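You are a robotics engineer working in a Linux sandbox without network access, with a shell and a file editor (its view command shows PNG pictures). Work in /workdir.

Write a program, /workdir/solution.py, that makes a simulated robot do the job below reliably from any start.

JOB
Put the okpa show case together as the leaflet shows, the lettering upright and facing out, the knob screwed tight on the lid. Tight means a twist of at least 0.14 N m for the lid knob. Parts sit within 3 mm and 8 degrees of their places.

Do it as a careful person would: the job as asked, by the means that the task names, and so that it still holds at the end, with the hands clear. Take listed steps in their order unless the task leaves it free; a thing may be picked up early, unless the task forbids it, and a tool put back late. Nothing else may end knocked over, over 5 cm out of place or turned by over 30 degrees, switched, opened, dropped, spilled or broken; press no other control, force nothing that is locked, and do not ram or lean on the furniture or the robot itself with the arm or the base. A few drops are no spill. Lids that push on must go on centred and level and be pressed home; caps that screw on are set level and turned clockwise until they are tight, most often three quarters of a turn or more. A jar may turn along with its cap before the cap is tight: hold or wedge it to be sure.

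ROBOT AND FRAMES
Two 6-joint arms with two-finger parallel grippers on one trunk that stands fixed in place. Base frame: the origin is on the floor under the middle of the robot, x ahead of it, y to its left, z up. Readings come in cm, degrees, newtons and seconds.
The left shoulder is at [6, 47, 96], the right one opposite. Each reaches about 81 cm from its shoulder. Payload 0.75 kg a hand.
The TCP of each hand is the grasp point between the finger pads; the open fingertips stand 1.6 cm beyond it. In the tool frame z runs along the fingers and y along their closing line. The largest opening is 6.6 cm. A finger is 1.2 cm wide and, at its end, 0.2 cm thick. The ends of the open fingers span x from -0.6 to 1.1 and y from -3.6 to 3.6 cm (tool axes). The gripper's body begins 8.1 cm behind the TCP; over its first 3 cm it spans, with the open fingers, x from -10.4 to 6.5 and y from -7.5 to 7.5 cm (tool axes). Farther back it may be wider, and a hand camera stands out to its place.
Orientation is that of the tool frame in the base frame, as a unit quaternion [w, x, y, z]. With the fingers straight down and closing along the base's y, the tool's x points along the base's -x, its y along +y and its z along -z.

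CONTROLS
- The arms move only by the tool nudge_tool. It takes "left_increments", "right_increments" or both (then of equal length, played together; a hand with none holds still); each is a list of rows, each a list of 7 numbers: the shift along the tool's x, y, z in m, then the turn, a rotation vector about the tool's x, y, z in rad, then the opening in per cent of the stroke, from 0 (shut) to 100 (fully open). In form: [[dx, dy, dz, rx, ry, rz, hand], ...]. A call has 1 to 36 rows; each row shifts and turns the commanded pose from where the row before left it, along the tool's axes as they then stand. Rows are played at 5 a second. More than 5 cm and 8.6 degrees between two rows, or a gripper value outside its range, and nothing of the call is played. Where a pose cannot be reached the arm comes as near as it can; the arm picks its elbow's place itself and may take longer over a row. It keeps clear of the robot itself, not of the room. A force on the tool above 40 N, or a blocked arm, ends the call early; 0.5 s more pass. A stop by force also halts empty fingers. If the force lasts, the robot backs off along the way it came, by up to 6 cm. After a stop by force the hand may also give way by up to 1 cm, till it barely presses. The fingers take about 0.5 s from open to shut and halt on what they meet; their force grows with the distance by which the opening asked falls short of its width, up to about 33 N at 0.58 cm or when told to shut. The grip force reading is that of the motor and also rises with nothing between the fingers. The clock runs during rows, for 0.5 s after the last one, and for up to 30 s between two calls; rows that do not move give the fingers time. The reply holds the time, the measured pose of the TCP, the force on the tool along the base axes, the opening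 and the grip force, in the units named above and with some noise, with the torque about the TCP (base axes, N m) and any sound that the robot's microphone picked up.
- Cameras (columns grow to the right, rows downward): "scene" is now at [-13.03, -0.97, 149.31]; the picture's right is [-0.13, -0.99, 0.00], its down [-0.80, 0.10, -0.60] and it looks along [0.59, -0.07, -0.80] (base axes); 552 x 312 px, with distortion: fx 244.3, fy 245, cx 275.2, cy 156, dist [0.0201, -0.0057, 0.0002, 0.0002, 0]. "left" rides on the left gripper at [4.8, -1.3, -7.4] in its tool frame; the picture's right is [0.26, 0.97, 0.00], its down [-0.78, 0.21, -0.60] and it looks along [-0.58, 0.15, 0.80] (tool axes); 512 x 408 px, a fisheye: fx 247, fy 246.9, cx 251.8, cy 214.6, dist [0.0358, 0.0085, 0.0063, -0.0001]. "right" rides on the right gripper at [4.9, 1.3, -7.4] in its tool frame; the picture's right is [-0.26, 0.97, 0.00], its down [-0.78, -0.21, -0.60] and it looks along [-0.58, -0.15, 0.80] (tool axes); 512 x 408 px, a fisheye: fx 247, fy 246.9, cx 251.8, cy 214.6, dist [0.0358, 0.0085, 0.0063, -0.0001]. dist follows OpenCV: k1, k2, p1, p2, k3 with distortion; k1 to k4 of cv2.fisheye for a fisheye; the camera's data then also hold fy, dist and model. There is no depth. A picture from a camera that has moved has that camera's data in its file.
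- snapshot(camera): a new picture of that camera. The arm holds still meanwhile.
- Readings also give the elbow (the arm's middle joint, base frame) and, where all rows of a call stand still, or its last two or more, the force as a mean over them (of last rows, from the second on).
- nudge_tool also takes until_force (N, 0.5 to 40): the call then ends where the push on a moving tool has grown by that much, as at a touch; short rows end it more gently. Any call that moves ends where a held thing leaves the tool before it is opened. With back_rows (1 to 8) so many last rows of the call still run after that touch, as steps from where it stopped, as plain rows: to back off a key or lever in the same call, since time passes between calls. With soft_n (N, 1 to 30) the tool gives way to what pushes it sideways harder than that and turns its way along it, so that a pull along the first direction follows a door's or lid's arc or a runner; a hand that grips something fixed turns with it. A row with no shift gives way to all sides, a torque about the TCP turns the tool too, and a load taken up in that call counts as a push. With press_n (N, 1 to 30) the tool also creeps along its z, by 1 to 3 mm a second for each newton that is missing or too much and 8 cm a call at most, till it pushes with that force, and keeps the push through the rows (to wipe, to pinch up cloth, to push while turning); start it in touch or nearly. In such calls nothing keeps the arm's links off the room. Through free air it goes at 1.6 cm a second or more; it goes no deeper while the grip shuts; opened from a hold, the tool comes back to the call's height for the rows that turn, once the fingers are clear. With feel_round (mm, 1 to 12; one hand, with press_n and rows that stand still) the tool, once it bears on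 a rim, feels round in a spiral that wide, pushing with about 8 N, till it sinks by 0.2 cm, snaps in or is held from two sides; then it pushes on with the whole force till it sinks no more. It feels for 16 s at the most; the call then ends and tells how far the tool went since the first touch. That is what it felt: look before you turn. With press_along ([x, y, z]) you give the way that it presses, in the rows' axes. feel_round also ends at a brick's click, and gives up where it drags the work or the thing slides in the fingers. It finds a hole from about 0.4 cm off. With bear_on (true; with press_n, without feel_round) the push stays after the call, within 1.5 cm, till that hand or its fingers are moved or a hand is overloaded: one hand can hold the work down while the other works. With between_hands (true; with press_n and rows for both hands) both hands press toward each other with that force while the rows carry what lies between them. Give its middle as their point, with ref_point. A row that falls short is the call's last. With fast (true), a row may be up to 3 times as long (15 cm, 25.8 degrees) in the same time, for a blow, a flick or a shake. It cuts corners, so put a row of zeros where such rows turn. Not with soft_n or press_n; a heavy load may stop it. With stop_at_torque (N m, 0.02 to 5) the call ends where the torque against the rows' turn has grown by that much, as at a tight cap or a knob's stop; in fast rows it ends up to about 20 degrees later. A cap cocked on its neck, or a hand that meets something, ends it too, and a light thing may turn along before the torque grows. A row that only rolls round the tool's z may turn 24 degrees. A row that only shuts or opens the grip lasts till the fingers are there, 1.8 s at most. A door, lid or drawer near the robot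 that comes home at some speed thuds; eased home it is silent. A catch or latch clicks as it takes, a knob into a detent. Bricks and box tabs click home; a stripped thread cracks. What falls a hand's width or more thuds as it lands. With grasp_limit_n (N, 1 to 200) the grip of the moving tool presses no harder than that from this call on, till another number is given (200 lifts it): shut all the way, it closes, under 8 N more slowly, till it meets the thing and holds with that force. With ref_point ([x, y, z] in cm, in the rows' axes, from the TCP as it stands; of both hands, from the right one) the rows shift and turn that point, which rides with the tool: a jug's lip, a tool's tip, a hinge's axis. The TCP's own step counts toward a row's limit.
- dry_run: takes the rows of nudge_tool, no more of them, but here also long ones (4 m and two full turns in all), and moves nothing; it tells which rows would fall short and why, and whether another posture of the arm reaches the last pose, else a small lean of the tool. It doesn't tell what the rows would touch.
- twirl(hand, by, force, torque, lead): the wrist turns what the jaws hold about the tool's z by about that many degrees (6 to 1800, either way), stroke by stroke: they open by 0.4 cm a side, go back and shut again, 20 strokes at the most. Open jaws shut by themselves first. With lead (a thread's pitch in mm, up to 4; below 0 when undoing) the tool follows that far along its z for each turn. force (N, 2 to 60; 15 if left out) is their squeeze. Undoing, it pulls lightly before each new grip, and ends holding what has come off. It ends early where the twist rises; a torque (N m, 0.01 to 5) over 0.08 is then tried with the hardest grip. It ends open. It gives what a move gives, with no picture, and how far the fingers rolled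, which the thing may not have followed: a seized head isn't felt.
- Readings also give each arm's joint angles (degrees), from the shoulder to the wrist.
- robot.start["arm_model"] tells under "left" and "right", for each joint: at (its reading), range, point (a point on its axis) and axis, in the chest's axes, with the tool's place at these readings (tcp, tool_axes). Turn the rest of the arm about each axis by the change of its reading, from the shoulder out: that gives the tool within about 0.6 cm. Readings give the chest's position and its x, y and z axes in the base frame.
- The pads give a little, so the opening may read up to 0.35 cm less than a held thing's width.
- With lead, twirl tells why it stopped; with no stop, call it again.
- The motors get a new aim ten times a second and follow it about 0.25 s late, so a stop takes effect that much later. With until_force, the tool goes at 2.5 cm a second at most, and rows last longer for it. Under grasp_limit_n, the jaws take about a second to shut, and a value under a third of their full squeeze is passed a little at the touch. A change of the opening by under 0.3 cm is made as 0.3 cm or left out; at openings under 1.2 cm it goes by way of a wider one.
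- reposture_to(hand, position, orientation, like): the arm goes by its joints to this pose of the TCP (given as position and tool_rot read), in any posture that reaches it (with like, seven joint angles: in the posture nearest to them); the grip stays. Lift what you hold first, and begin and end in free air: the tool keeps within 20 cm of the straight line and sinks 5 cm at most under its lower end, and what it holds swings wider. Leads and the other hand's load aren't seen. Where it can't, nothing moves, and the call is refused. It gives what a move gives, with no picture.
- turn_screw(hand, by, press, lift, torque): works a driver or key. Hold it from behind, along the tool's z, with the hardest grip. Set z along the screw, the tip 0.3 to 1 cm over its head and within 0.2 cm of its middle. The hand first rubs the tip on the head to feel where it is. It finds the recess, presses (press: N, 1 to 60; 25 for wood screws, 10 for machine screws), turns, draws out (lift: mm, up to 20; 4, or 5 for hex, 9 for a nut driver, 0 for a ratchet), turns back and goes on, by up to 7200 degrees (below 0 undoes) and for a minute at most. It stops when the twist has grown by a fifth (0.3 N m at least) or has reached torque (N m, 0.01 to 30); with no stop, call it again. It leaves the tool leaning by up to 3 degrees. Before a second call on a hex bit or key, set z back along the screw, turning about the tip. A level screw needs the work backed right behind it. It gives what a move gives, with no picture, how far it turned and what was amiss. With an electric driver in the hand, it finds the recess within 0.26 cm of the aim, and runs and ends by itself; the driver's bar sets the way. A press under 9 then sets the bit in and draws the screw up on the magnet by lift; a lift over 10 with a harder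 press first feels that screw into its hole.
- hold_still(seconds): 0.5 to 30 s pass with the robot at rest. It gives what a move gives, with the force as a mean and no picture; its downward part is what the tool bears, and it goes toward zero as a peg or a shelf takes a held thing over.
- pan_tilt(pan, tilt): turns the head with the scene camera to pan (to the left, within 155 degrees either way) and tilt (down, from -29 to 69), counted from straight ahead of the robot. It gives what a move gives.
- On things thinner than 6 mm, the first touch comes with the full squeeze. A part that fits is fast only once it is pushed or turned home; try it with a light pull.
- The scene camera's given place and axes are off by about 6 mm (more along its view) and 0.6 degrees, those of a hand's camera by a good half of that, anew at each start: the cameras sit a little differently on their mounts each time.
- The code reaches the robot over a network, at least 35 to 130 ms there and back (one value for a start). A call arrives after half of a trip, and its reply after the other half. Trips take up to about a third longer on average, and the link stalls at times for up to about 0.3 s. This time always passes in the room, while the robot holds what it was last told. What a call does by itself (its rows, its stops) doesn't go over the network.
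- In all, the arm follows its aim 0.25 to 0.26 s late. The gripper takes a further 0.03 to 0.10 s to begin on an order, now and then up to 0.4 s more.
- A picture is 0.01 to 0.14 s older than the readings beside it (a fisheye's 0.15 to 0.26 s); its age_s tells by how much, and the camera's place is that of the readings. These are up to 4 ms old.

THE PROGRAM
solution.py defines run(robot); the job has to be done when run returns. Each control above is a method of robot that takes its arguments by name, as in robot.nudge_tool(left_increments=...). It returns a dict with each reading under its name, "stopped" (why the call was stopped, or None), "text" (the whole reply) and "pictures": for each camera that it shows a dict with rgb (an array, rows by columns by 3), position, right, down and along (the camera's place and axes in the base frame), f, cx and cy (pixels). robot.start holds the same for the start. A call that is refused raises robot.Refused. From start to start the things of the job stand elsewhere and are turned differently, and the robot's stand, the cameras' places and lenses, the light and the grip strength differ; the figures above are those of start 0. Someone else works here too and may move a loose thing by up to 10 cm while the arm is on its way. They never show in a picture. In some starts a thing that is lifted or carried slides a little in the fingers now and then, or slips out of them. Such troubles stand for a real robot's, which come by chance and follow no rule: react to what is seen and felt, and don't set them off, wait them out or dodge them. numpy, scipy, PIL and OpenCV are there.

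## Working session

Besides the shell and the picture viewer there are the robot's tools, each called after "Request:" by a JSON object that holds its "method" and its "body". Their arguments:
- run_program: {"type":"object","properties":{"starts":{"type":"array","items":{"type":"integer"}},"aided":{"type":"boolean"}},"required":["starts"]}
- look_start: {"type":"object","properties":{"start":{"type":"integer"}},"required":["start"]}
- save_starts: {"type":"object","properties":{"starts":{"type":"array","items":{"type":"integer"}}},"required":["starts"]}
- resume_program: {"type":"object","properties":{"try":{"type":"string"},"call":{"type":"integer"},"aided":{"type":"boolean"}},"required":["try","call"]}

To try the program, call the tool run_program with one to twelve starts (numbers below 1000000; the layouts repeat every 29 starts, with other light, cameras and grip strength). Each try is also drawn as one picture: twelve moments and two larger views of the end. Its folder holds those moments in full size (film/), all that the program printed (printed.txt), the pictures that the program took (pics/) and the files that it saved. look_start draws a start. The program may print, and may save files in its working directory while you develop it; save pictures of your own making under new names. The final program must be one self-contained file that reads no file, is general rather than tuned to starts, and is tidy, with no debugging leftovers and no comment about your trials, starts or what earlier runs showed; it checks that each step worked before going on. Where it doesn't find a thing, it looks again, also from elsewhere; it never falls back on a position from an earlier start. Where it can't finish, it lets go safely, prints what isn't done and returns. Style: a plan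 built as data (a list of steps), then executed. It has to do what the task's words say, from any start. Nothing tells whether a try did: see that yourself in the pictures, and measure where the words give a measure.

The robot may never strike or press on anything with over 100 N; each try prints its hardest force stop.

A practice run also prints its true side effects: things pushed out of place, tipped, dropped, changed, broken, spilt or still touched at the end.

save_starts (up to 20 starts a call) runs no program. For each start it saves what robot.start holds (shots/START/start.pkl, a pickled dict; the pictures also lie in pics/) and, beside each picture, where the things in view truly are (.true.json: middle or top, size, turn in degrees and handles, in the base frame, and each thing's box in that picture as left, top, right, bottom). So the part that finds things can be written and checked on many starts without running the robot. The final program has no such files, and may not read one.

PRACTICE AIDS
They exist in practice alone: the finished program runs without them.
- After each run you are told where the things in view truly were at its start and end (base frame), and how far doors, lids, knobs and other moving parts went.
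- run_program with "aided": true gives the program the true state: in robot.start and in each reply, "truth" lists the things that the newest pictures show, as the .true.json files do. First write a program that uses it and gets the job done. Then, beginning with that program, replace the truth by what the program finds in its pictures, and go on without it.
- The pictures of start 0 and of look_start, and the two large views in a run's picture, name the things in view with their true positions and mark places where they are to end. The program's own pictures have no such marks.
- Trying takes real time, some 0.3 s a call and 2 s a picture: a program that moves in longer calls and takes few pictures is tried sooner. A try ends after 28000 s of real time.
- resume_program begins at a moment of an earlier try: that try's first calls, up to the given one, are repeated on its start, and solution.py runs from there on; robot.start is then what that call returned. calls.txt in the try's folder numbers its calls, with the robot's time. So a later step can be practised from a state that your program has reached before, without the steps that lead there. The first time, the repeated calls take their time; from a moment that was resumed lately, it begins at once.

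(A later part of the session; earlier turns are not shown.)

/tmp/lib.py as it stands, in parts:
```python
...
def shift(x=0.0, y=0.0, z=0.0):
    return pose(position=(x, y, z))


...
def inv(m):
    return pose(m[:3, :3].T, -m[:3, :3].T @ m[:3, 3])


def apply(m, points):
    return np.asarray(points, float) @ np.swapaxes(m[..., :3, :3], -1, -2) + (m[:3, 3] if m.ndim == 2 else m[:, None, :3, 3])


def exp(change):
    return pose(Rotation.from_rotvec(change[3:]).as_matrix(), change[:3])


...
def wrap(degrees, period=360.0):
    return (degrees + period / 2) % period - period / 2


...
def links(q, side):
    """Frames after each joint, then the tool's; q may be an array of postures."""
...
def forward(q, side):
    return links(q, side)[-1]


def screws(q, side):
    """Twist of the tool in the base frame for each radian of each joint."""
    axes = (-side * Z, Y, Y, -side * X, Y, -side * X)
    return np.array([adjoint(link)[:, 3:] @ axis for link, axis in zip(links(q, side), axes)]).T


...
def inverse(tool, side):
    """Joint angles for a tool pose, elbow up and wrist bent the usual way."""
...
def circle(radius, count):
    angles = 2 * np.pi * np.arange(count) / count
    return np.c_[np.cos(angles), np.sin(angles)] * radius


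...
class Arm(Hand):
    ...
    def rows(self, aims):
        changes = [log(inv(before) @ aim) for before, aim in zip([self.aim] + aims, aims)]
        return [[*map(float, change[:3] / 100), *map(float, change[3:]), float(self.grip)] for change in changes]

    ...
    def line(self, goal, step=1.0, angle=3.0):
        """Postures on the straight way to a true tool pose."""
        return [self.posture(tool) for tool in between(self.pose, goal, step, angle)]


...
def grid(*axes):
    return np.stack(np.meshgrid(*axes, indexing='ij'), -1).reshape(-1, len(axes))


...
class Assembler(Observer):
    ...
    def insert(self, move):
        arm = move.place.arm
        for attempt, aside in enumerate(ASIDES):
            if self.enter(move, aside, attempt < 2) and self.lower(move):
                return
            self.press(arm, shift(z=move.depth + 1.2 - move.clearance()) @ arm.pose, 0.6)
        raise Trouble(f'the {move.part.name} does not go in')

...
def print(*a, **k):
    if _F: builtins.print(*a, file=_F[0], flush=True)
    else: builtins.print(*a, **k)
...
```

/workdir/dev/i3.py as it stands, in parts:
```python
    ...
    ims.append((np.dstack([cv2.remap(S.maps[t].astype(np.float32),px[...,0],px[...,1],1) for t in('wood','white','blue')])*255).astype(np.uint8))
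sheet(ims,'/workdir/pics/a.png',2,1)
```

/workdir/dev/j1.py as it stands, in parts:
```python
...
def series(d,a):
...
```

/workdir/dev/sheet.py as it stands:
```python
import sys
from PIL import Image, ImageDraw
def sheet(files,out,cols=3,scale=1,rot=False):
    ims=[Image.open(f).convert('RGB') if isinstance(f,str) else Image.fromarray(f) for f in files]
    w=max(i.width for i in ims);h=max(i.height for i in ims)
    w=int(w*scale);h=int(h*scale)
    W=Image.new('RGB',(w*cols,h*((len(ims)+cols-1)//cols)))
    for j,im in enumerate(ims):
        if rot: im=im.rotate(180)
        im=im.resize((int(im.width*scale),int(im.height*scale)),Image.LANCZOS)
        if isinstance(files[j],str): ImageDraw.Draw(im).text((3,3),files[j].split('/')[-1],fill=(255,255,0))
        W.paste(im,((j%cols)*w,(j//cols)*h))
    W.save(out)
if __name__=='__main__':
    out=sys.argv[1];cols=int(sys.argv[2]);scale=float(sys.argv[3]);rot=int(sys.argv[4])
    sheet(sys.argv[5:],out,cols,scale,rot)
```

```bash
cd /workdir; cat src/c9_skills.py
```

```text
# ----------------------------------------------------------------------------------------- handling

ASIDES = [(0, 0), (0, 0), (0, 0.15), (0, -0.15), (0.15, 0), (-0.15, 0), (0, 0)]
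TIGHT = 0.25


class Assembler(Observer):
    """The skills: fetching, handing over, setting in and screwing."""

    def holding(self, arm, part):
        return abs(arm.opening - part.kind.width + 0.08) < min(0.45, part.kind.width / 2)

    def approach(self, part, way):
        """Brings the open fingers round a part, looking as they near it; a pane shows only by what it stands in."""
        arm, expected = way.arm, part.pose
        arm.grip = 100 * part.kind.opening / STROKE
        for move, share in ((self.travel, 1), (self.glide, 0.4)):
            move(arm, way.tool(part.pose) @ exp(share * log(way.exit)))
            seen = self.regard(arm, part)
            if share == 1 and not (part.held or part in seen or (part.parent in seen and part not in self.posts)):
                self.miss(part)
            if np.any(np.greater(apart(expected, part.pose), (2, 15))):
                raise Trouble(f'the {part.name} is not placed as it seemed')
        for _ in range(4):
            distance, angle = apart(arm.pose, way.tool(part.pose))
            if distance < 0.2 and angle < 1.2:
                break
            self.glide(arm, way.tool(part.pose), 0.8)
        print('  at grasp', D6(way.tool(part.pose), arm.pose), S6(self.world.doubt(arm, part)))  # DEV

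    def grab(self, part, way):
        arm, kind = way.arm, part.kind
        self.approach(part, way)
        self.set_grip(arm, 0)
        if not self.holding(arm, part):
            self.release(arm, kind.opening, way.exit)
            if part.held:
                raise Trouble(f'the second hand did not get hold of the {part.name}')
            self.miss(part)
        self.world.attach(part, arm)
        self.world.loosen(part, seen_from(inv(part.local), spread(0.04, 0.5, 0.04, 3, 0.7, 3)))
        squared = np.diag([0, 0.03 ** -2, 0, np.radians(kind.give) ** -2, 0, np.radians(kind.give) ** -2])
        self.world.fuse(arm, part, way.grasp, squared)
        arm.held, part.alternatives = part, []

    def release(self, arm, width, way):
        self.set_grip(arm, width)
        arm.held = None
        self.glide(arm, arm.pose @ way)

    def recheck(self, arm, viewers, doubt=1.0):
        """Makes sure that the part is still in hand and measures anew how it sits there; returns what was seen."""
        part = arm.held
        if not self.holding(arm, part):
            raise Trouble(f'the {part.name} has slipped out')
        before = part.local  # DEV
        self.world.loosen(part, seen_from(inv(part.local), spread(0.1, 0.01, 0.15, part.kind.give, 1.5, 0.3) * doubt ** 2))
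        seen = [thing for viewer in viewers for thing in self.regard(viewer, part)]
        print('  in hand moved', D6(inv(before), inv(part.local)), S6(self.world.doubt(arm, part)), arm.opening)  # DEV
        return seen

    def as_planned(self, way):
        part = way.arm.held
        distance, angle = apart(way.grasp, inv(part.local))
        if distance > 0.9 or angle > 7:
            raise Trouble(f'the {part.name} has shifted in the fingers')

    def fetch(self, part, way):
        """Takes a part and lifts it clear; one that slides and stays in its stand is let go again."""
        arm, parent = way.arm, part.parent
        self.grab(part, way)
        start, local = part.pose, inv(parent.pose) @ part.pose
        if parent is self.table and not part.fallen:
            part.origin = parent, local
        self.glide(arm, raised(arm, shift(z=part.rise + 1) @ arm.pose, 2.5), 0.5)
        self.recheck(arm, [arm])
        lifted = (part.pose - start)[2, 3]
        if lifted < part.rise + 0.2:
            self.press(arm, shift(z=-lifted) @ arm.pose)
            self.world.put(part, parent, local, IN_STAND)
            self.release(arm, part.kind.opening, way.exit)
            raise Trouble(f'the {part.name} did not come free')
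        self.as_planned(way)

    def hand_over(self, move):
        part, giver, taker = move.part, move.pick.arm, move.place.arm
        self.travel(giver, move.relay @ inv(part.local))
        self.recheck(giver, [giver])
        if not self.behold(taker, part):
            self.behold(taker, part, anew=True)
        self.as_planned(move.pick)
        self.grab(part, replace(move.place, exit=PARTING))
        self.release(giver, part.kind.opening, PARTING)
        self.recheck(taker, self.arms)

    def bring(self, move):
        """Holds the part over its seat, with the other hand's camera on the spot."""
        part, arm, seat = move.part, move.place.arm, move.base.pose @ move.seat
        helper = self.other(arm)
        self.travel(arm, raised(arm, move.tool(move.depth + HOVER), 2.0))
        busy = [move.tool(height) @ way for height in (0, move.depth / 2, move.depth) for way in (np.eye(4), move.place.exit)]
        for anew in (False, True):
            self.watch(helper, apply(seat, part.kind.sights), busy, seat[:3, 1] if part in self.panes else None, anew)
            seen = self.recheck(arm, (arm, helper), 2.0)
            if part in seen and move.base in seen + [self.table]:
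                break
        if move.base not in seen + [self.table]:
            self.miss(move.base)

    def enter(self, move, aside, strict):
        """Lines the part up while it comes down, then dips it; tells whether it went in or met the rim."""
        arm, depth = move.place.arm, move.depth
        helper, offset = self.other(arm), shift(*(move.base.pose @ move.seat)[:3, :2] @ np.array(aside))
        self.glide(arm, offset @ move.tool(depth + 1.0), 0.4)
        self.recheck(arm, (arm, helper), 0.7)
        self.as_planned(move.place)
        for height in (0.7, 0.5, 0.35, 0.3, 0.3):
            self.glide(arm, offset @ move.tool(depth + height), 0.3)
            self.regard(arm, move.part)
            print('   line', D6(move.base.pose @ move.seat, move.part.pose))  # DEV
            if height < 0.6 and move.beside(aside) < 0.12:
                break
        for dip, due in [(1.2, 0.25)] if depth < 1 else [(0.9, 0.25), (1.8, 1.0)]:
            self.sink(arm, move.height() - depth + dip)
            print('  felt', D6(move.base.pose @ move.seat, move.part.pose), '%.2f' % (move.height() - depth), arm.force)  # DEV
            if move.height() > depth - due:
                return False
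        self.world.loosen(arm, arm.stray / 4)
        self.recheck(arm, [helper], 1.5)
        print('  dip', D6(move.base.pose @ move.seat, move.part.pose), '%.2f %.2f' % (move.beside(), move.height() - depth), arm.force)  # DEV
        return move.height() < depth - 0.8 if depth > 1 else move.height() < depth - 0.4 or not strict

    def lower(self, move):
        """Takes a part that has entered down to its seat; tells whether it got there."""
        arm, drop = move.place.arm, move.place.drop
        for height in [height for height in (10, 7.5, 5, 2.5) if drop < height < move.depth] + [drop - 0.7]:
            self.press(arm, move.tool(height), 0.6)
            print('  down', height, D6(move.base.pose @ move.seat, move.part.pose), arm.force)  # DEV
            if move.depth > 1 and move.height() > max(height, 0) + 0.9:
                return False
        return True

    def insert(self, move):
        arm = move.place.arm
        for attempt, aside in enumerate(ASIDES):
            if self.enter(move, aside, attempt < 2) and self.lower(move):
                return
            self.press(arm, shift(z=move.depth + 1.2 - move.clearance()) @ arm.pose, 0.6)
        raise Trouble(f'the {move.part.name} does not go in')

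    def confirm(self, move):
        """Looks whether a part that was let go sits in its seat."""
        part, arm = move.part, move.place.arm
        part.alternatives = [shift(z=height) for height in (0.8, 1.7, 2.7, 4) if height < move.depth + 0.5]
        seen = any([part in self.regard(viewer, part) for viewer in (self.other(arm), arm)])
        seen = seen or any(self.behold(viewer, part, True) for viewer in (self.other(arm), arm))
        print('  left', seen, D6(move.seat, part.local), S6(self.world.doubt(part, move.base)))  # DEV
        part.alternatives, part.fallen, part.rise = [], False, max(move.depth - move.clearance(), 0.5)
        if not seen:
            self.lose(part)
            raise Trouble(f'the {part.name} is not to be seen in its place')
        if max(move.beside(), move.height()) > 0.45:
            raise Trouble(f'the {part.name} does not sit right')

    def carry_out(self, move):
        part, arm = move.part, move.place.arm
        print(describe(move))  # DEV
        if not part.held:
            part.tried[move.pick.grasp.tobytes()] += 0.5
            self.fetch(part, move.pick)
        if move.relay is not None:
            self.hand_over(move)
        self.bring(move)
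        try:
            self.insert(move)
            self.press(arm, arm.pose)
        except Trouble:
            self.take(self.link.hold_still(seconds=1))
            if self.holding(arm, part):
                raise
        self.world.put(part, move.base, move.seat, spread(0.12, 0.12, 0.3, 1.2, 1.2, 1.5))
        self.release(arm, part.kind.opening, move.place.exit)
        self.confirm(move)

    def set_back(self, part):
        """Returns the part in hand to where it was taken from."""
        parent, local = part.origin
        move = self.transfer(part, parent, [local @ turn('z', angle) for angle in ((0, 90, 180, 270) if part in self.posts else (0,))],
                             part.kind.stand_depth)
        if move is None:
            raise Trouble(f'no way to set the {part.name} back')
        self.carry_out(move)

    def choose(self, parts, base, seats):
        """The handiest transfer of one of these parts; a fallen post may go in with either end first."""
        options = []
        for part in parts:
            for local in [part.local] + [part.local @ POST_FLIP] * (part.fallen and not part.held):
                before, part.local = part.local, local
                options.append((self.transfer(part, base, seats, part.kind.seat_depth), local))
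                part.local = before
        move, local = min((option for option in options if option[0]), key=lambda option: option[0].cost, default=(None, None))
        if move is not None and move.part.fallen and not move.part.held:
            self.world.put(move.part, move.part.parent, local, spread(0.2, 0.2, 0.3, 1, 1, 1))
        return move

    def fit(self, parts, base, places, turns):
        """Builds one of these parts into the free place that is farthest from where they are kept."""
        loose = [part for part in parts if part.seat is None]
        if base in self.wanted or not any(part.held for part in loose):
            self.survey()
        self.require(base, *loose)
        loose = [part for part in loose if part.held or part.parent is base] or loose
        for part in [part for part in loose if part.alternatives]:
            self.examine(part)
        free = [place for place in places if all(part.seat is None or part.parent is not base or apart(place, part.seat)[0] > 1 for part in self.parts)]
        keeper = shoulder(1 if parts is self.posts else -1)
        place = max(free, key=lambda place: np.linalg.norm((base.pose @ place)[:3, 3] - keeper))
        move = self.choose(loose, base, [place @ turn('z', angle) for angle in turns])
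        if move is None:
            if loose[0].held:
                self.set_back(loose[0])
            raise Trouble(f'no way to bring the {loose[0].name} to its place')
        self.carry_out(move)
        self.build_in(move)

    def build_in(self, move):
        part = move.part
        part.seat = move.seat
        self.patterns.pop(part, None)
        if part in self.posts + self.panes:
            self.world.put(part, move.base, move.seat, np.zeros((6, 6)))
        else:
            self.world.put(part, move.base, move.seat, spread(0.1, 0.1, 0.03, 0.1, 0.1, 0.5))
            self.patterns.pop(self.plinth, None)
        if part in self.posts:
            self.plinth.shape = replace(self.plinth.shape, edges=self.plinth.shape.edges + [edge.moved(move.seat) for edge in part.shape.edges])

    def tighten(self):
        """Twirls the knob until the wrist meets the tight torque twice in a row."""
        knob, stops = self.knob, 0
        ways = self.holds(knob.kind, upright(knob.kind.grasps), knob.pose, 0, self.space([knob])).values()
        if not ways:
            raise Trouble('the knob is out of reach from above')
        way = min(ways, key=lambda way: way.cost + abs(way.arm.posture(way.tool(knob.pose))[5] - 20 * way.arm.side) / 100)
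        for _ in range(12):
            self.approach(knob, way)
            reply = self.take(self.link.twirl(hand=way.arm.name, by=450, torque=TIGHT, lead=1.0))
            print('twirl', reply['stopped'], reply.get('fingers rolled'), reply.get('strokes'), tr(self.link, knob))  # DEV
            way.arm.anchor()
            self.release(way.arm, STROKE, way.exit)
            self.world.loosen(knob, spread(0.02, 0.02, 0.12, 0, 0, 0))
            self.world.loosen(self.plinth, spread(0.2, 0.2, 0, 0, 0, 2))
            self.regard(way.arm, knob)
            print('screwed', P6(knob.local), P6(self.plinth.pose))  # DEV
            stops = stops + 1 if 'torque asked for' in (reply['stopped'] or '') else 0
            if stops == 2:
                return
        raise Trouble('the knob does not get tight')

    def socket_grips(self):
        """For each arm a tool pose, in the plinth's frame, with the shut fingers' tip at the mouth of a socket."""
        space, options = self.space([self.plinth]), {}
        for arm, corner in itertools.product(self.arms, CORNERS):
            mouth = self.plinth.pose @ shift(*SOCKET_AT * corner, PLINTH_TOP)
            toward = heading(pose(np.c_[mouth[:3, 3] - shoulder(arm.side), Y, Z]))
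            for tilt, swing in itertools.product(range(10, 41, 5), (0, -20, 20)):
                tool = shift(*mouth[:3, 3]) @ pointing(toward + swing, tilt) @ shift(-0.35, 0, -1.56)
                postures = [arm.posture(shift(z=height) @ tool) for height in (-1, 5)]
                cost = strain(arm, postures).max() + (tilt / 25) ** 2 + abs(swing) / 100
                if stretch(shift(z=5) @ tool, arm.side) < REACH and space.room(arm, postures, 0).min() > 0:
                    options.setdefault(arm, []).append((cost, corner, tool))
        pairs = sorted(itertools.product(*[options.get(arm, []) for arm in self.arms]), key=lambda pair: pair[0][0] + pair[1][0])
        for (_, corner, left), (_, other, right) in pairs:
            coming = [self.right.posture(shift(z=height) @ right) for height in (0, 5)]
            if corner != other and Space(arm_boxes(self.left, self.left.posture(left))).room(self.right, coming, 0).min() > 1.5:
                return {self.left: inv(self.plinth.pose) @ left, self.right: inv(self.plinth.pose) @ right}
        raise Trouble('the plinth is out of reach')

    def draw_plinth(self):
        """Slides the plinth, with a fingertip of each hand in a socket, to where both arms reach all of its seats."""
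        if self.wanted:
            self.survey()
        plinth, goal = self.plinth, self.goal_for_plinth(self.front)
        if np.all(np.less(apart(plinth.pose, goal), (1.5, 4))):
            return
        grips = self.socket_grips()
        for arm, grip in grips.items():
            arm.grip = 0.0
            (self.travel if arm is self.left else self.drive)(arm, shift(z=5) @ plinth.pose @ grip)
            for height in (1.5, 0.6):
                if plinth not in self.regard(arm):
                    self.miss(plinth)
                self.glide(arm, shift(z=height) @ plinth.pose @ grip, 0.6)
        for arm, grip in grips.items():
            self.press(arm, plinth.pose @ grip @ shift(z=1.1))
        tips = {arm: apply(inv(plinth.pose) @ arm.pose, [0.35, 0, 1.56]) for arm in grips}
        print('  tips', *tips.values())  # DEV
        if max(tip[2] for tip in tips.values()) > PLINTH_TOP - 0.25:
            raise Trouble('a fingertip is not in its socket')
        self.play({arm: arm.aims([arm.posture(shift(*apply(at, tip) - apply(plinth.pose, tip)) @ arm.pose)
                                  for at in between(plinth.pose, goal, 0.8, 2)]) for arm, tip in tips.items()})
        self.world.put(plinth, self.table, inv(self.table.pose) @ goal, RESTING)
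        self.follow({arm: arm.line(shift(z=4) @ arm.pose @ shift(z=-2)) for arm in grips})
        if not any([plinth in self.regard(arm) for arm in grips]):
            self.miss(plinth)
        print('plinth', P6(goal), P6(plinth.pose))  # DEV
        if not np.all(np.less(apart(plinth.pose, goal), (2, 6))):
            raise Trouble('the plinth did not follow the fingers')

    def lose(self, part):
        part.parent, part.local, part.lost, part.rise = self.table, np.eye(4), True, part.kind.stand_depth
        self.wanted.add(part)

    def recover(self):
        """After a trouble: notes what has been dropped, and draws empty hands back from what they are close to."""
        self.take(self.link.hold_still(seconds=1))
        for arm in self.arms:
            self.world.loosen(arm, arm.stray)
            if arm.held and not self.holding(arm, arm.held):
                self.lose(arm.held)
                arm.held = None
            if arm.held is None and self.space().room(arm, [arm.joints], arm.opening)[0] < 1:
                self.press(arm, raised(arm, arm.pose @ shift(z=-3), 3), 0.8)

    def withdraw(self):
        """Lets go of what is in hand, back in its stand or else set down, and takes the hands clear."""
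        for arm in self.arms:
            if arm.held:
                with contextlib.suppress(Trouble):
                    self.set_back(arm.held)
        for arm in self.arms:
            if arm.held:
                part = arm.held
                self.press(arm, shift(z=-self.space([part]).drop(apply(part.pose, part.shape.points()))) @ arm.pose, 0.8)
                self.world.attach(part, self.table)
                self.release(arm, part.kind.opening, PARTING)
        for arm in self.arms:
            self.park(arm)


# ----------------------------------------------------------------------------------------- the plan

@dataclass
class Step:
    task: str
    action: callable
    arguments: tuple = ()
    attempts: int = 9


def plan(job):
    plinth, either_way = job.plinth, (0, 180)
    return [Step('find the parts', job.scout, attempts=3),
            Step('draw the plinth within reach', job.draw_plinth, attempts=4),
            *[Step(f'stand post {n} in the plinth', job.fit, (job.posts, plinth, POST_SEATS, (0,))) for n in (1, 2, 3, 4)],
            *[Step(f'slide in short pane {n}', job.fit, (job.short_panes, plinth, SHORT_SEATS, either_way)) for n in (1, 2)],
            Step('slide in the plain long pane', job.fit, ([job.plain], plinth, LONG_SEATS, either_way)),
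            Step('slide in the lettered pane, lettering outward', job.fit, ([job.lettered], plinth, LONG_SEATS, (0,))),
            Step('set the top frame on the posts', job.fit, ([job.frame], plinth, [FRAME_SEAT], either_way)),
            Step('lay the lid in the frame', job.fit, ([job.lid], job.frame, [LID_SEAT], either_way)),
            Step('set the knob on the stud', job.fit, ([job.knob], job.lid, [KNOB_SEAT], range(0, 360, 72))),
            Step('screw the knob tight', job.tighten, attempts=3)]


def execute(job, step):
    """Tries a step until its own checks pass; tells whether they did."""
    for _ in range(step.attempts):
        try:
            step.action(*step.arguments)
            done(job, step)  # DEV
            return True
        except (Trouble, job.link.Refused) as trouble:
            print(f'{step.task}: {trouble}')
            troubled(job, step, trouble)  # DEV
            job.recover()
    return False


def run(robot):
    job = Assembler(robot)
    steps = plan(job)
    while steps and execute(job, steps[0]):
        steps.pop(0)
    try:
        job.withdraw()
    except (Trouble, robot.Refused) as trouble:
        print(f'take the hands clear: {trouble}')
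    print('Not done: ' + '; '.join(step.task for step in steps) if steps else 'The show case is together.')
```

```bash
cd /workdir; cat dev/common.py dev/tail.py; cat dev/j1.py; ls dev runs
```

```text
def truths(o):
    out=[]
    for t in o.get('truth') or []:
        if 'size' in t and not any(u['name']==t['name'] and u['centre']==t['centre'] for u in out): out.append(t)
    return out
def aided_things(r):
    w=r.world;T=truths(r.link.start);table=Thing(w,'table',None,shift(0,0,74),spread(.001,.001,.05,.01,.01,.01))
    out={}
    def add(n,t,sh,yaw=0): out[n]=Thing(w,n,table,flat(*t['centre'][:2],t['foot_top_z'][0]-74,t['yaw']+yaw),spread(.05,.05,.05,.05,.05,.4),sh)
    g=lambda n:[t for t in T if t['name']==n]
    for n,k,sh in(('plinth','show case plinth',plinth_shape()),('frame','top frame',frame_shape()),('lid','show case lid',lid_shape()),('knob','lid knob',knob_shape()),('front','lettered pane',pane_shape(LONG_PANE)),('back','long plain pane',pane_shape(LONG_PANE))):
        if g(k): add(n,g(k)[0],sh)
    for i,t in enumerate(sorted(g('corner post'),key=lambda t:t['centre'][1])): add(f'post{i}',t,post_shape())
    for i,t in enumerate(sorted(g('short pane'),key=lambda t:t['centre'][0])): add(f'short{i}',t,pane_shape(SHORT_PANE))
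    out['table']=table
    return out
def jgo(r,arm,*tools):
    for t in tools: assert stretch(t,arm.side)<59.8,(stretch(t,arm.side),P6(t))
    r.follow({arm:paced([inverse(arm.read,arm.side)]+[arm.posture(t) for t in tools],arm.side)})
def at(x,y,z,az=0,tilt=0,roll=0): return shift(x,y,z)@pointing(az,tilt,roll)
def settle(r,arm,goal,n=3,tol=.12):
    for i in range(n):
        d=D6(goal,arm.pose)
        if np.linalg.norm(d[:3])<tol and np.linalg.norm(d[3:])<.6: break
        r.glide(arm,goal,.7)
    print('  settle',arm.name,i,D6(goal,arm.pose))
def r2(d): d=np.radians(d);return np.array([[np.cos(d),-np.sin(d)],[np.sin(d),np.cos(d)]])
def aided_init(j,T,tight=False):
    g=lambda n:[t for t in T if t['name']==n];w=j.world;cov=spread(.1,.1,.02,.03,.03,.6)
    ps=sorted(g('corner post'),key=lambda t:t['centre'][1]);ya=ps[0]['yaw']
    L=np.mean([p['centre'][:2] for p in ps],0)-r2(ya)@[12.55,1.5];w.put(j.boards[0],j.table,flat(*L,0,ya),cov)
    p=g('lettered pane')[0];yb=p['yaw']+90;R=np.array(p['centre'][:2])-r2(yb)@[3.6,0];w.put(j.boards[1],j.table,flat(*R,0,yb),cov)
    for n,x in(('show case plinth',j.plinth),('top frame',j.frame),('show case lid',j.lid),('lid knob',j.knob)):
        t=g(n)[0];w.put(x,j.table,flat(*t['centre'][:2],t['foot_top_z'][0]-74,t['yaw']),cov)
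    w.put(j.leaflet,j.table,flat((L[0]+R[0])/2+21,(L[1]+R[1])/2,0,0),cov)
def describe(t):
    if t is None: return 'NONE'
    def gs(h):
        g=h.grasp;return '%s tilt %.0f%s at %s c%.1f%s'%(h.arm.name[0],np.degrees(np.arccos(-g[2,2].clip(-1,1))),'^' if g[2,0]>.01 else '',np.round(g[:3,3],1),h.cost,' drop %.0f'%h.drop if h.drop else '')
    return '%-13s cost %.1f seat %s | '%(t.part.name,t.cost,np.round(t.seat[:2,3],1))+gs(t.pick)+(' c%.1f d%.0f'%(t.place.cost,t.place.drop) if t.relay is None else ' => '+gs(t.place)+' via %s'%np.round(P6(t.relay)[[0,1,5]]))
def tr(link,part):
    T=[u for u in truths(link.last) if part.name.split()[-1] in u['name'] and 'board' not in u['name']]
    T=sorted(T,key=lambda u:np.linalg.norm(np.array(u['centre'][:2])-part.pose[:2,3]))[:1]
    return [{k:v for k,v in u.items() if k not in('box','size')} for u in T]
def errs(j,T):
    out='';g=lambda n:[t for t in T if t['name']==n]
    for x,n,dy in((j.boards[0],'post board',90),(j.boards[1],'pane board',90),(j.plinth,'show case plinth',0),(j.frame,'top frame',0),(j.lid,'show case lid',0),(j.knob,'lid knob',None)):
        if not x.present: out+=' %s:LOST'%n.split()[-1][:3];continue
        if not g(n): continue
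        t=g(n)[0];d=np.linalg.norm(x.pose[:2,3]-t['centre'][:2]);a=0 if dy is None else wrap(heading(x.pose)-t['yaw']-dy,180)
        out+=' %s %.1f,%.0f%s'%(n.replace('show case ','')[:3],d,a,' BAD' if d>2.5 or abs(a)>6 else '')
    return out


# ---- development harness
import pickle, time, os, traceback
np.set_printoptions(precision=2, suppress=True, linewidth=190)
class Logged:
    def __init__(s, r):
        s.r = r; s.start = r.start; s.Refused = r.Refused; s.log = [('start', {}, r.start)]; s.truth = {}; s.note(r.start)
    def note(s, o):
        s.last = o
        for t in o.get('truth') or []: pass
    def __getattr__(s, n):
        def f(**k):
            o = getattr(s.r, n)(**k); s.log.append((n, k, o)); s.note(o)
            odd = [l for l in o['text'].split('\n') if not l.startswith(('t:', 'left_', 'right_', 'chest', 'head')) and 'allow a turn' not in l]
            if odd and n != 'snapshot' and VERBOSE: print('  !!', len(s.log) - 1, n, o['stopped'], odd)
            return o
        return f
VERBOSE = True
SEEN = []
def _seen(self, picture, camera, thing, result):
    n = len(LINK.log) - 1
    if result is None:
        SEEN.append((n, camera.name, thing.name, None, None, False)); return
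    SEEN.append((n, camera.name, thing.name, picture.project(apply(inv(result.camera), result.probe.point)), result.found, result.good))
    if VERBOSE > 1 or not result.good: print('   see', n, camera.name[0], thing.name, '%.2f %d' % (result.share, result.found.sum()), result.good)
def _jumped(self, camera, thing, jump, best):
    print('   wide', len(LINK.log) - 1, camera.name[0], thing.name, 'same' if jump is thing.local else 'JUMP', '%.2f' % best.share, D6(thing.pose, camera.pose @ inv(best.camera)))
World.seen, World.jumped = _seen, _jumped
def P6(m):
    return np.r_[m[:3, 3], Rotation.from_matrix(m[:3, :3]).as_euler('ZYX', degrees=True)[::-1]]
def D6(a, b):
    c = log(inv(a) @ b); return np.r_[c[:3], np.degrees(c[3:])]
def S6(c):
    return np.sqrt(np.diag(c)) * [1, 1, 1, 57.3, 57.3, 57.3]
import builtins
_F = []
def print(*a, **k):
    if _F: builtins.print(*a, file=_F[0], flush=True)
    else: builtins.print(*a, **k)
_run = run
def run(robot):
    global LINK
    _F.append(open('dev.txt', 'w'))
    LINK = Logged(robot)
    try: globals().get('main', _run)(LINK)
    except Exception as e: print(traceback.format_exc()); builtins.print(len(LINK.log) - 1, repr(e)[:150])
    finally: pickle.dump(dict(log=LINK.log, seen=SEEN), open('log.pkl', 'wb'))
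def done(job, step):
    print('DONE', len(LINK.log) - 1, step.task, 'cpu %.0f' % time.process_time())
    for p in job.parts:
        if p.seat is not None and not hasattr(p, 'told'): p.told = 1; print('  truth', tr(LINK, p), P6(p.pose))
    checkpoint(job)
def troubled(job, step, trouble):
    print('TROUBLE', len(LINK.log) - 1, [f.name for f in traceback.extract_tb(trouble.__traceback__)][1:])
    builtins.print(len(LINK.log) - 1, step.task[:22], '-', str(trouble)[:70])
    checkpoint(job)

import sys, io, types
class _U(pickle.Unpickler):
    def find_class(s, m, n): return globals()[n] if m == 'sol' else super().find_class(m, n)
def checkpoint(j):
    mod = sys.modules.setdefault('sol', types.ModuleType('sol'))
    for n, c in list(globals().items()):
        if isinstance(c, type) and c.__module__ in (__name__, 'sol'): c.__module__ = 'sol'; setattr(mod, n, c)
    link, j.link = j.link, None
    n = len(link.log) - 1 + getattr(j, 'base_call', 0)
    pickle.dump(j, open(f'state{n}.pkl', 'wb')); j.link = link
    pass
def restore(link, blob, n):
    import base64, zlib
    j = _U(io.BytesIO(zlib.decompress(base64.b85decode(blob)))).load(); j.link = link; j.base_call = n
    return j
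"""per small call: commanded joint path and read joints"""
import sys;sys.path.insert(0,'/workdir/dev')
from off import *
def tool(o,a):
    w,*v=o[a+'_tool_rot'];return pose(Rotation.from_quat([*v,w]).as_matrix(),o[a+'_position'])
def series(d,a):
    log=pickle.load(open(d+'/log.pkl','rb'))['log'];side=1 if a=='left' else -1
    J=lambda o:np.delete(np.array(o[a+'_joint angles'],float),2)
    aim=forward(J(log[0][2])+[0,-1.1,-.5,0,0,0],side);out=[];seg=0;last=log[0][2]
    for i,(n,k,o) in enumerate(log):
        if n=='nudge_tool' and a+'_increments' in k:
            Q=[inverse(aim,side)]
            for r in k[a+'_increments']: aim=aim@exp(np.r_[np.array(r[:3])*100,r[3:6]]);Q.append(inverse(aim,side))
            out.append(dict(i=i,seg=seg,Q=np.array(Q),q0=inverse(tool(last,a),side),q1=inverse(tool(o,a),side),f=np.array(o[a+'_contact_force']),op=o[a+'_opening'],J=J(o)))
            if o['stopped'] or 'out of reach' in o['text']: seg+=1;aim=forward(J(o)+[0,-1.1,-.5,0,0,0],side)
        if n=='twirl' and k['hand']==a: seg+=1;aim=forward(J(o)+[0,-1.1,-.5,0,0,0],side)
        if n!='snapshot' and a+'_position' in o: last=o
    return out
if __name__=='__main__':
    S=series(sys.argv[1],sys.argv[2])
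    for s in S:
        if int(sys.argv[3])<=s['i']<=int(sys.argv[4]): print(s['i'],len(s['Q'])-1,'dcmd',s['Q'][-1]-s['Q'][0],'dq',s['q1']-s['q0'],'lag',s['Q'][-1]-s['q1'])
dev:
a1.py
a10.py
a2.py
a3.py
a4.py
a5.py
a6.py
a7.py
a8.py
a9.py
b1.py
b2.py
b3.py
b4.py
b5.py
b6.py
b7.py
b8.py
b9.py
c1.py
c2.py
c3.py
c4.py
c5.py
c6.py
c7.py
calls.py
common.py
d1.py
d2.py
d3.py
e1.py
e2.py
e3.py
e4.py
f1.py
f2.py
f3.py
f4.py
f5.py
g1.py
h1.py
h2.py
h3.py
h4.py
h5.py
i1.py
i2.py
i3.py
j1.py
layouts.py
ls.py
lv.py
moved.py
off.py
replay.py
sheet.py
tail.py
tb.sh
tru.py
tw.py
v0.py
v1.py
x1.py
x2.py
x3.py
x_base.py

runs:
002_start1
004_start0
005_start0
006_start2
007_start0
008_start0
009_start1
010_start1
010_start3
011_start1
011_start12
011_start13
011_start2
012_start10
012_start11
012_start14
012_start15
012_start3
012_start4
012_start5
012_start6
012_start7
012_start9
013_start17
013_start21
013_start3
013_start8
014_start19
014_start21
014_start26
014_start8
```

```bash
cd /workdir; cat dev/off.py; cat > dev/j2.py <<'EOF'
"""lag against gravity torque, by direction"""
import sys;sys.path.insert(0,'/workdir/dev')
from j1 import *
import matplotlib;matplotlib.use('Agg');import matplotlib.pyplot as plt
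def grav(q,side):
    F=links(q,side);S=screws(q,side)
    pts=[(apply(F[1],[3,0,18]),0.8,1),(apply(F[2],[15,0,0]),0.6,2),(apply(F[-1],[0,0,-14]),1.0,5)]
    t=np.zeros(6)
    for p,m,k in pts:
        v=S[:3].T+np.cross(S[3:].T,p);t[:k+1]+=m*9.81*v[:k+1,2]/100
    return t
if __name__=='__main__':
    runs=['014_start19','014_start21','014_start8','014_start26']
    fig,ax=plt.subplots(8,6,figsize=(20,18))
    for r,d in enumerate(runs):
        for k,a in enumerate(('left','right')):
            S=series('runs/'+d,a);side=1 if a=='left' else -1
            for j in range(6):
                P=[]
                for s in S:
                    if s['seg']>0: continue
                    Q=s['Q'][:,j];dq=s['q1'][j]-s['q0'][j];dd=np.diff(Q);nz=dd[np.abs(dd)>1e-3]
                    if abs(dq)>1.0 and len(nz)>=3 and np.all(np.sign(nz[-3:])==np.sign(dq)):
                        P.append((grav(s['q1'],side)[j if j else 1],Q[-1]-s['q1'][j],np.sign(dq),abs(dq)))
                P=np.array(P)
                if len(P): ax[2*r+k,j].scatter(P[:,0],P[:,1],c=np.where(P[:,2]>0,'r','b'),s=8);ax[2*r+k,j].set_title(f'{d[4:]} {a} j{j}',fontsize=8);ax[2*r+k,j].grid()
    plt.tight_layout();plt.savefig('pics/a.png',dpi=75)
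EOF
export OMP_NUM_THREADS=1; python3 dev/j2.py
```

```text
"""offline helpers: exec the development build and walk a log"""
import glob,pickle,sys,os
os.chdir('/workdir');sys.path.insert(0,'/workdir/dev')
_src=''.join(open(f).read() for f in sorted(glob.glob('src/c*.py'))+['dev/common.py','dev/tail.py'])
open('/tmp/lib.py','w').write(_src);sys.path.insert(0,'/tmp')
import lib
from lib import *
from builtins import print
from sheet import sheet
def load(run):
    return pickle.load(open(glob.glob(f'/workdir/runs/{int(run):03d}_*')[0]+'/log.pkl','rb'))['log']
class Fake:
    Refused=Exception
    def __init__(s,start): s.start=start;s.log=[0]
def offline(log):
    lib.LINK=Fake(log[0][2]);lib.VERBOSE=0;World.seen=World.jumped=lambda *a:None
    return Robot(lib.LINK)
def overlay(pic,C,shape,solids=(),scale=2,box=None,col=(0,255,0),img=None,spacing=3):
    if img is None: img=cv2.resize(pic.rgb.astype(np.uint8),None,fx=scale,fy=scale,interpolation=cv2.INTER_CUBIC)
    p=probes(shape,C,pic,solids,spacing)
    if p is not None:
        for u in (pic.project(apply(inv(C),p.point))+.5)*scale-.5: cv2.circle(img,(int(u[0]+.5),int(u[1]+.5)),0 if scale<3 else 1,col,-1)
    return img
def dims(make,d,views,its=8,sd=.15,verbose=True):
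    """views: (picture, C, cov, other solids)"""
    d=np.array(d,float);d0=d.copy()
    for it in range(its):
        H=np.eye(len(d))/sd**2;g=-(d-d0)/sd**2;sh=make(d);st=[];out=[]
        for pic,C,cov,sol in views:
            so=sol+[box_planes(*b) for b in sh.screens]
            m=match(pic,sh,C,cov,so)
            if m is None or m.count<10: out.append(None);continue
            out.append(m);p=m.probe;px,n,offs,G,L=scan(pic,m.camera,p,3);e,q=nearest_edges(offs,G,L)
            t=np.array([np.linalg.norm(x-sh.edges[k].start)/np.linalg.norm(sh.edges[k].end-sh.edges[k].start) for x,k in zip(p.point,p.edge)])
            def pr(s,x):
                P=np.array([s.edges[k].start*(1-u)+s.edges[k].end*u for k,u in zip(p.edge,t)]);return (pic.project(apply(inv(m.camera@exp(x)),P))*n).sum(1)
            b=pr(sh,np.zeros(6));Jd=np.array([pr(make(d+1e-4*v),np.zeros(6))-b for v in np.eye(len(d))]).T/1e-4;Jc=np.array([pr(sh,1e-5*v)-b for v in np.eye(6)]).T/1e-5
            w=np.minimum(1,8/np.bincount(p.edge)[p.edge])*q**2/(1+(e/(1.5 if it<3 else .7))**2)**2/.3**2;pri=np.linalg.inv(cov)
            Hc=Jc.T@(Jc*w[:,None])+pri;Xc=Jc.T@(Jd*w[:,None])
            H+=Jd.T@(Jd*w[:,None])-Xc.T@np.linalg.solve(Hc,Xc);g+=Jd.T@(w*e)-Xc.T@np.linalg.solve(Hc,Jc.T@(w*e)-pri@log(inv(C)@m.camera))
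            st.append((m.share,np.sqrt(np.mean(e[m.found]**2))))
        d=d+np.linalg.solve(H,g)
        if verbose and it in(0,its-2,its-1): print(np.round(d,3).tolist(),np.mean(st,0),len(st))
    print(' sd',np.round(np.sqrt(np.diag(np.linalg.inv(H))),3).tolist());return d,outTraceback (most recent call last):
  File "/workdir/dev/j2.py", line 4, in <module>
    import matplotlib;matplotlib.use('Agg');import matplotlib.pyplot as plt
    ^^^^^^^^^^^^^^^^^
ModuleNotFoundError: No module named 'matplotlib'
```

```bash
cd /workdir; cat > dev/plot.py <<'EOF'
import numpy as np,cv2
def panel(series,title='',w=300,h=190,line=False):
    """series: list of (x,y,colour)"""
    img=np.full((h,w,3),255,np.uint8);series=[s for s in series if len(s[0])]
    if not series: return img
    xs=np.concatenate([s[0] for s in series]);ys=np.concatenate([s[1] for s in series])
    x0,x1,y0,y1=xs.min(),xs.max()+1e-6,ys.min(),ys.max()+1e-6
    f=lambda x,y:(int(38+(x-x0)/(x1-x0)*(w-46)),int(h-18-(y-y0)/(y1-y0)*(h-36)))
    def ticks(a,b):
        st=10**np.floor(np.log10((b-a)/2));st*=next(k for k in(1,2,5,10) if (b-a)/(st*k)<=6);return np.arange(np.ceil(a/st)*st,b,st)
    for t in ticks(y0,y1): cv2.line(img,f(x0,t),f(x1,t),(220,)*3);cv2.putText(img,'%.3g'%round(t,6),(1,f(x0,t)[1]+3),0,.33,(0,0,0))
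    for t in ticks(x0,x1): cv2.line(img,f(t,y0),f(t,y1),(220,)*3);cv2.putText(img,'%.3g'%round(t,6),(f(t,y0)[0]-8,h-5),0,.33,(0,0,0))
    for x,y,c in series:
        P=[f(*p) for p in zip(x,y)]
        for p in P: cv2.circle(img,p,2 if not line else 1,c,-1)
        if line: cv2.polylines(img,[np.array(P)],False,c)
    cv2.putText(img,title,(40,11),0,.38,(0,0,0));return img
def save(rows,path='/workdir/pics/a.png'): cv2.imwrite(path,np.vstack([np.hstack(r) for r in rows])[...,::-1])
EOF
cat > dev/j2.py <<'EOF'
"""lag against gravity torque, by direction"""
import sys;sys.path.insert(0,'/workdir/dev')
from j1 import *
import plot
def grav(q,side):
    F=links(q,side);S=screws(q,side)
    pts=[(apply(F[1],[3,0,18]),0.8,1),(apply(F[2],[15,0,0]),0.6,2),(apply(F[-1],[0,0,-14]),1.0,5)]
    t=np.zeros(6)
    for p,m,k in pts:
        v=S[:3].T+np.cross(S[3:].T,p);t[:k+1]+=m*9.81*v[:k+1,2]/100
    return t
if __name__=='__main__':
    runs=['014_start19','014_start21','014_start8'];rows=[]
    for r,d in enumerate(runs):
        for k,a in enumerate(('left','right')):
            S=series('runs/'+d,a);side=1 if a=='left' else -1;row=[]
            for j in range(6):
                P=[]
                for s in S:
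                    if s['seg']>0: continue
                    Q=s['Q'][:,j];dq=s['q1'][j]-s['q0'][j];dd=np.diff(Q);nz=dd[np.abs(dd)>1e-3]
                    if abs(dq)>1.0 and len(nz)>=3 and np.all(np.sign(nz[-3:])==np.sign(dq)):
                        P.append((grav(s['q1'],side)[j if j else 1],Q[-1]-s['q1'][j],np.sign(dq),abs(dq)))
                P=np.array(P).reshape(-1,4);u=P[:,2]>0
                row.append(plot.panel([(P[u,0],P[u,1],(255,0,0)),(P[~u,0],P[~u,1],(0,0,255))],f'{d[4:]} {a} j{j}'))
            rows.append(row)
    plot.save(rows)
EOF
export OMP_NUM_THREADS=1; python3 dev/j2.py
```

```text
(no output)
```

View /workdir/pics/a.png

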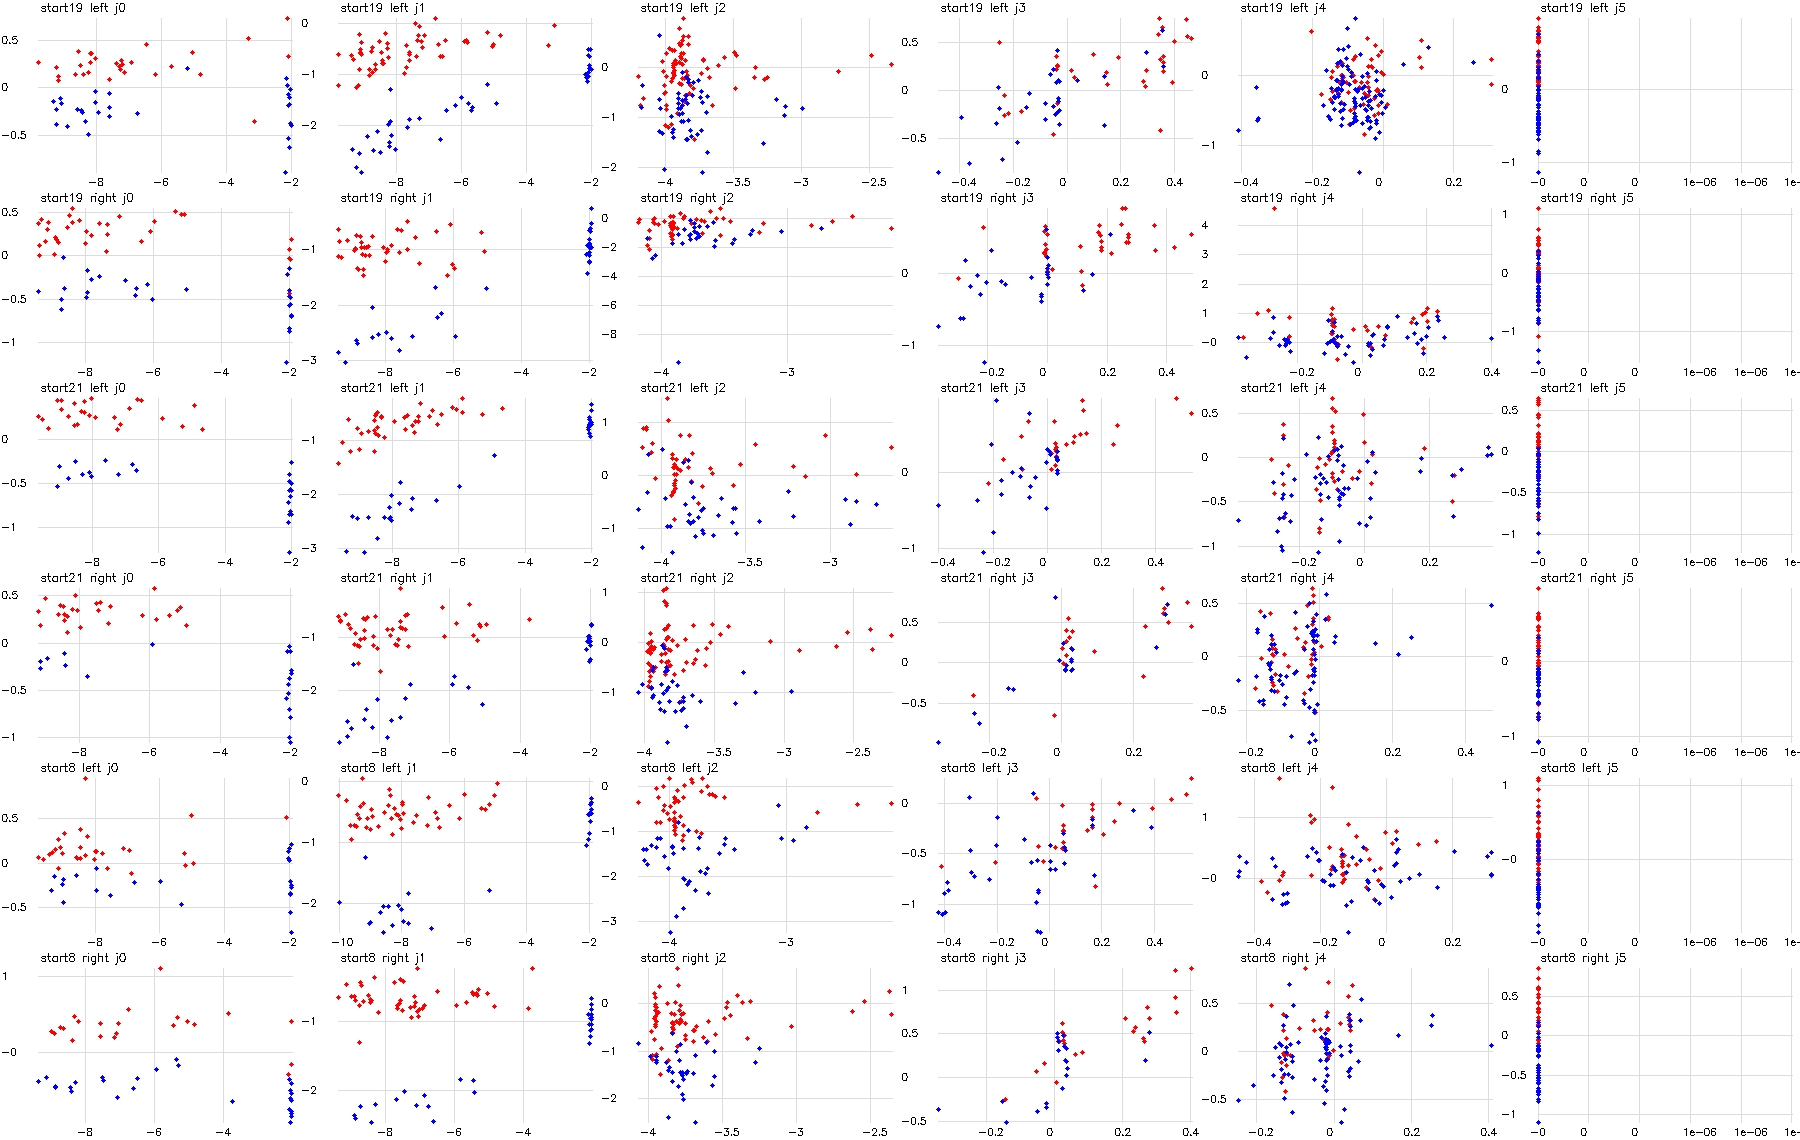

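```bash
cd /workdir; cat > dev/j3.py <<'EOF'
"""fit anchor error, sag and friction"""
import sys;sys.path.insert(0,'/workdir/dev')
from j2 import *
from scipy.optimize import least_squares
def data(d,a):
    S=[s for s in series('runs/'+d,a) if s['seg']==0];side=1 if a=='left' else -1
    D=np.zeros((len(S),6))
    for n,s in enumerate(S):
        for j in range(6):
            dq=s['q1'][j]-s['q0'][j];dd=np.diff(s['Q'][:,j]);nz=dd[np.abs(dd)>1e-3]
            if abs(dq)>.6 and len(nz)>=3 and np.all(np.sign(nz[-3:])==np.sign(dq)): D[n,j]=np.sign(dq)
        s['G']=grav(s['q1'],side);s['aim']=forward(s['Q'][-1],side)
    return S,D,side
def fit(S,D,side):
    G=np.array([s['G'] for s in S]);q=np.array([s['q1'] for s in S]);A=[s['aim'] for s in S];c=shift(40,20*side,90)
    def res(x,full=False):
        E=c@exp(np.r_[x[:3],np.radians(x[3:6])])@inv(c)
        lag=wrap(np.array([inverse(E@m,side) for m in A])-q)
        r=lag-G*x[6:12]-D*(x[12:18]+x[18:24]*np.abs(G))
        return r if full else np.r_[r[D!=0],x[6:]*1e-2]
    o=least_squares(res,np.zeros(24),loss='soft_l1',f_scale=.1);return o.x,res(o.x,True),q
if __name__=='__main__':
    rows=[]
    for d in ['014_start19','014_start21','014_start8']:
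        for a in('left','right'):
            S,D,side=data(d,a);x,r,q=fit(S,D,side)
            print(d,a,len(S),'E',x[:6],'g',x[6:12],'f',x[12:18],'fl',x[18:24],'mad',np.array([1.48*np.median(np.abs(r[D[:,j]!=0,j])) for j in range(6)]))
            rows.append([plot.panel([(q[m,j],np.clip(r[m,j],-1,1),c) for m,c in((D[:,j]>0,(255,0,0)),(D[:,j]<0,(0,0,255)))],f'{d[4:]} {a} j{j}') for j in range(6)])
    plot.save(rows)
EOF
export OMP_NUM_THREADS=1; time python3 dev/j3.py
```

```text
014_start19 left 345 E [-0.01  0.    0.02  0.04  0.08 -0.01] g [ 0.    0.16  0.15  0.88  0.63 -0.  ] f [0.23 0.29 0.6  0.04 0.15 0.26] fl [-0.    0.06 -0.06 -0.03 -0.27  0.  ] mad [0.15 0.27 0.41 0.26 0.32 0.29]
014_start19 right 137 E [-0.02 -0.04 -0.52 -0.31  0.21  0.06] g [-0.    0.16  0.13  0.69  1.09 -0.  ] f [ 0.3   0.13 -1.11  0.15  0.19  0.26] fl [ 0.    0.09  0.43 -0.05  0.28  0.  ] mad [0.15 0.22 0.42 0.2  0.28 0.33]
014_start21 left 167 E [ 0.12 -0.09  0.06  0.07 -0.18 -0.  ] g [-0.    0.16  0.19  0.71  0.44 -0.  ] f [0.32 0.1  0.09 0.06 0.11 0.22] fl [ 0.    0.09  0.1   0.57 -0.01  0.  ] mad [0.13 0.2  0.31 0.13 0.22 0.27]
014_start21 right 187 E [-0.02 -0.04 -0.33 -0.2   0.34 -0.15] g [ 0.    0.17  0.13  1.22  0.9  -0.  ] f [0.24 0.23 0.72 0.12 0.07 0.28] fl [-0.    0.07 -0.09 -0.1   0.14  0.  ] mad [0.13 0.24 0.29 0.12 0.29 0.22]
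014_start8 left 167 E [-0.18 -0.15 -0.1  -0.41  0.2   0.05] g [0.   0.18 0.17 1.29 0.66 0.  ] f [ 0.2   0.23 -0.26  0.14  0.21  0.35] fl [ 0.    0.07  0.2  -0.07 -0.55  0.  ] mad [0.12 0.2  0.31 0.23 0.26 0.42]
014_start8 right 165 E [-0.12 -0.07 -0.39 -0.34  0.39 -0.03] g [-0.    0.15  0.16  1.03  0.62  0.  ] f [0.37 0.22 0.5  0.08 0.11 0.37] fl [-0.    0.07 -0.01  0.33 -0.1   0.  ] mad [0.14 0.13 0.3  0.15 0.21 0.29]
real	0m22.957s
user	0m22.344s
sys	0m0.563s
```

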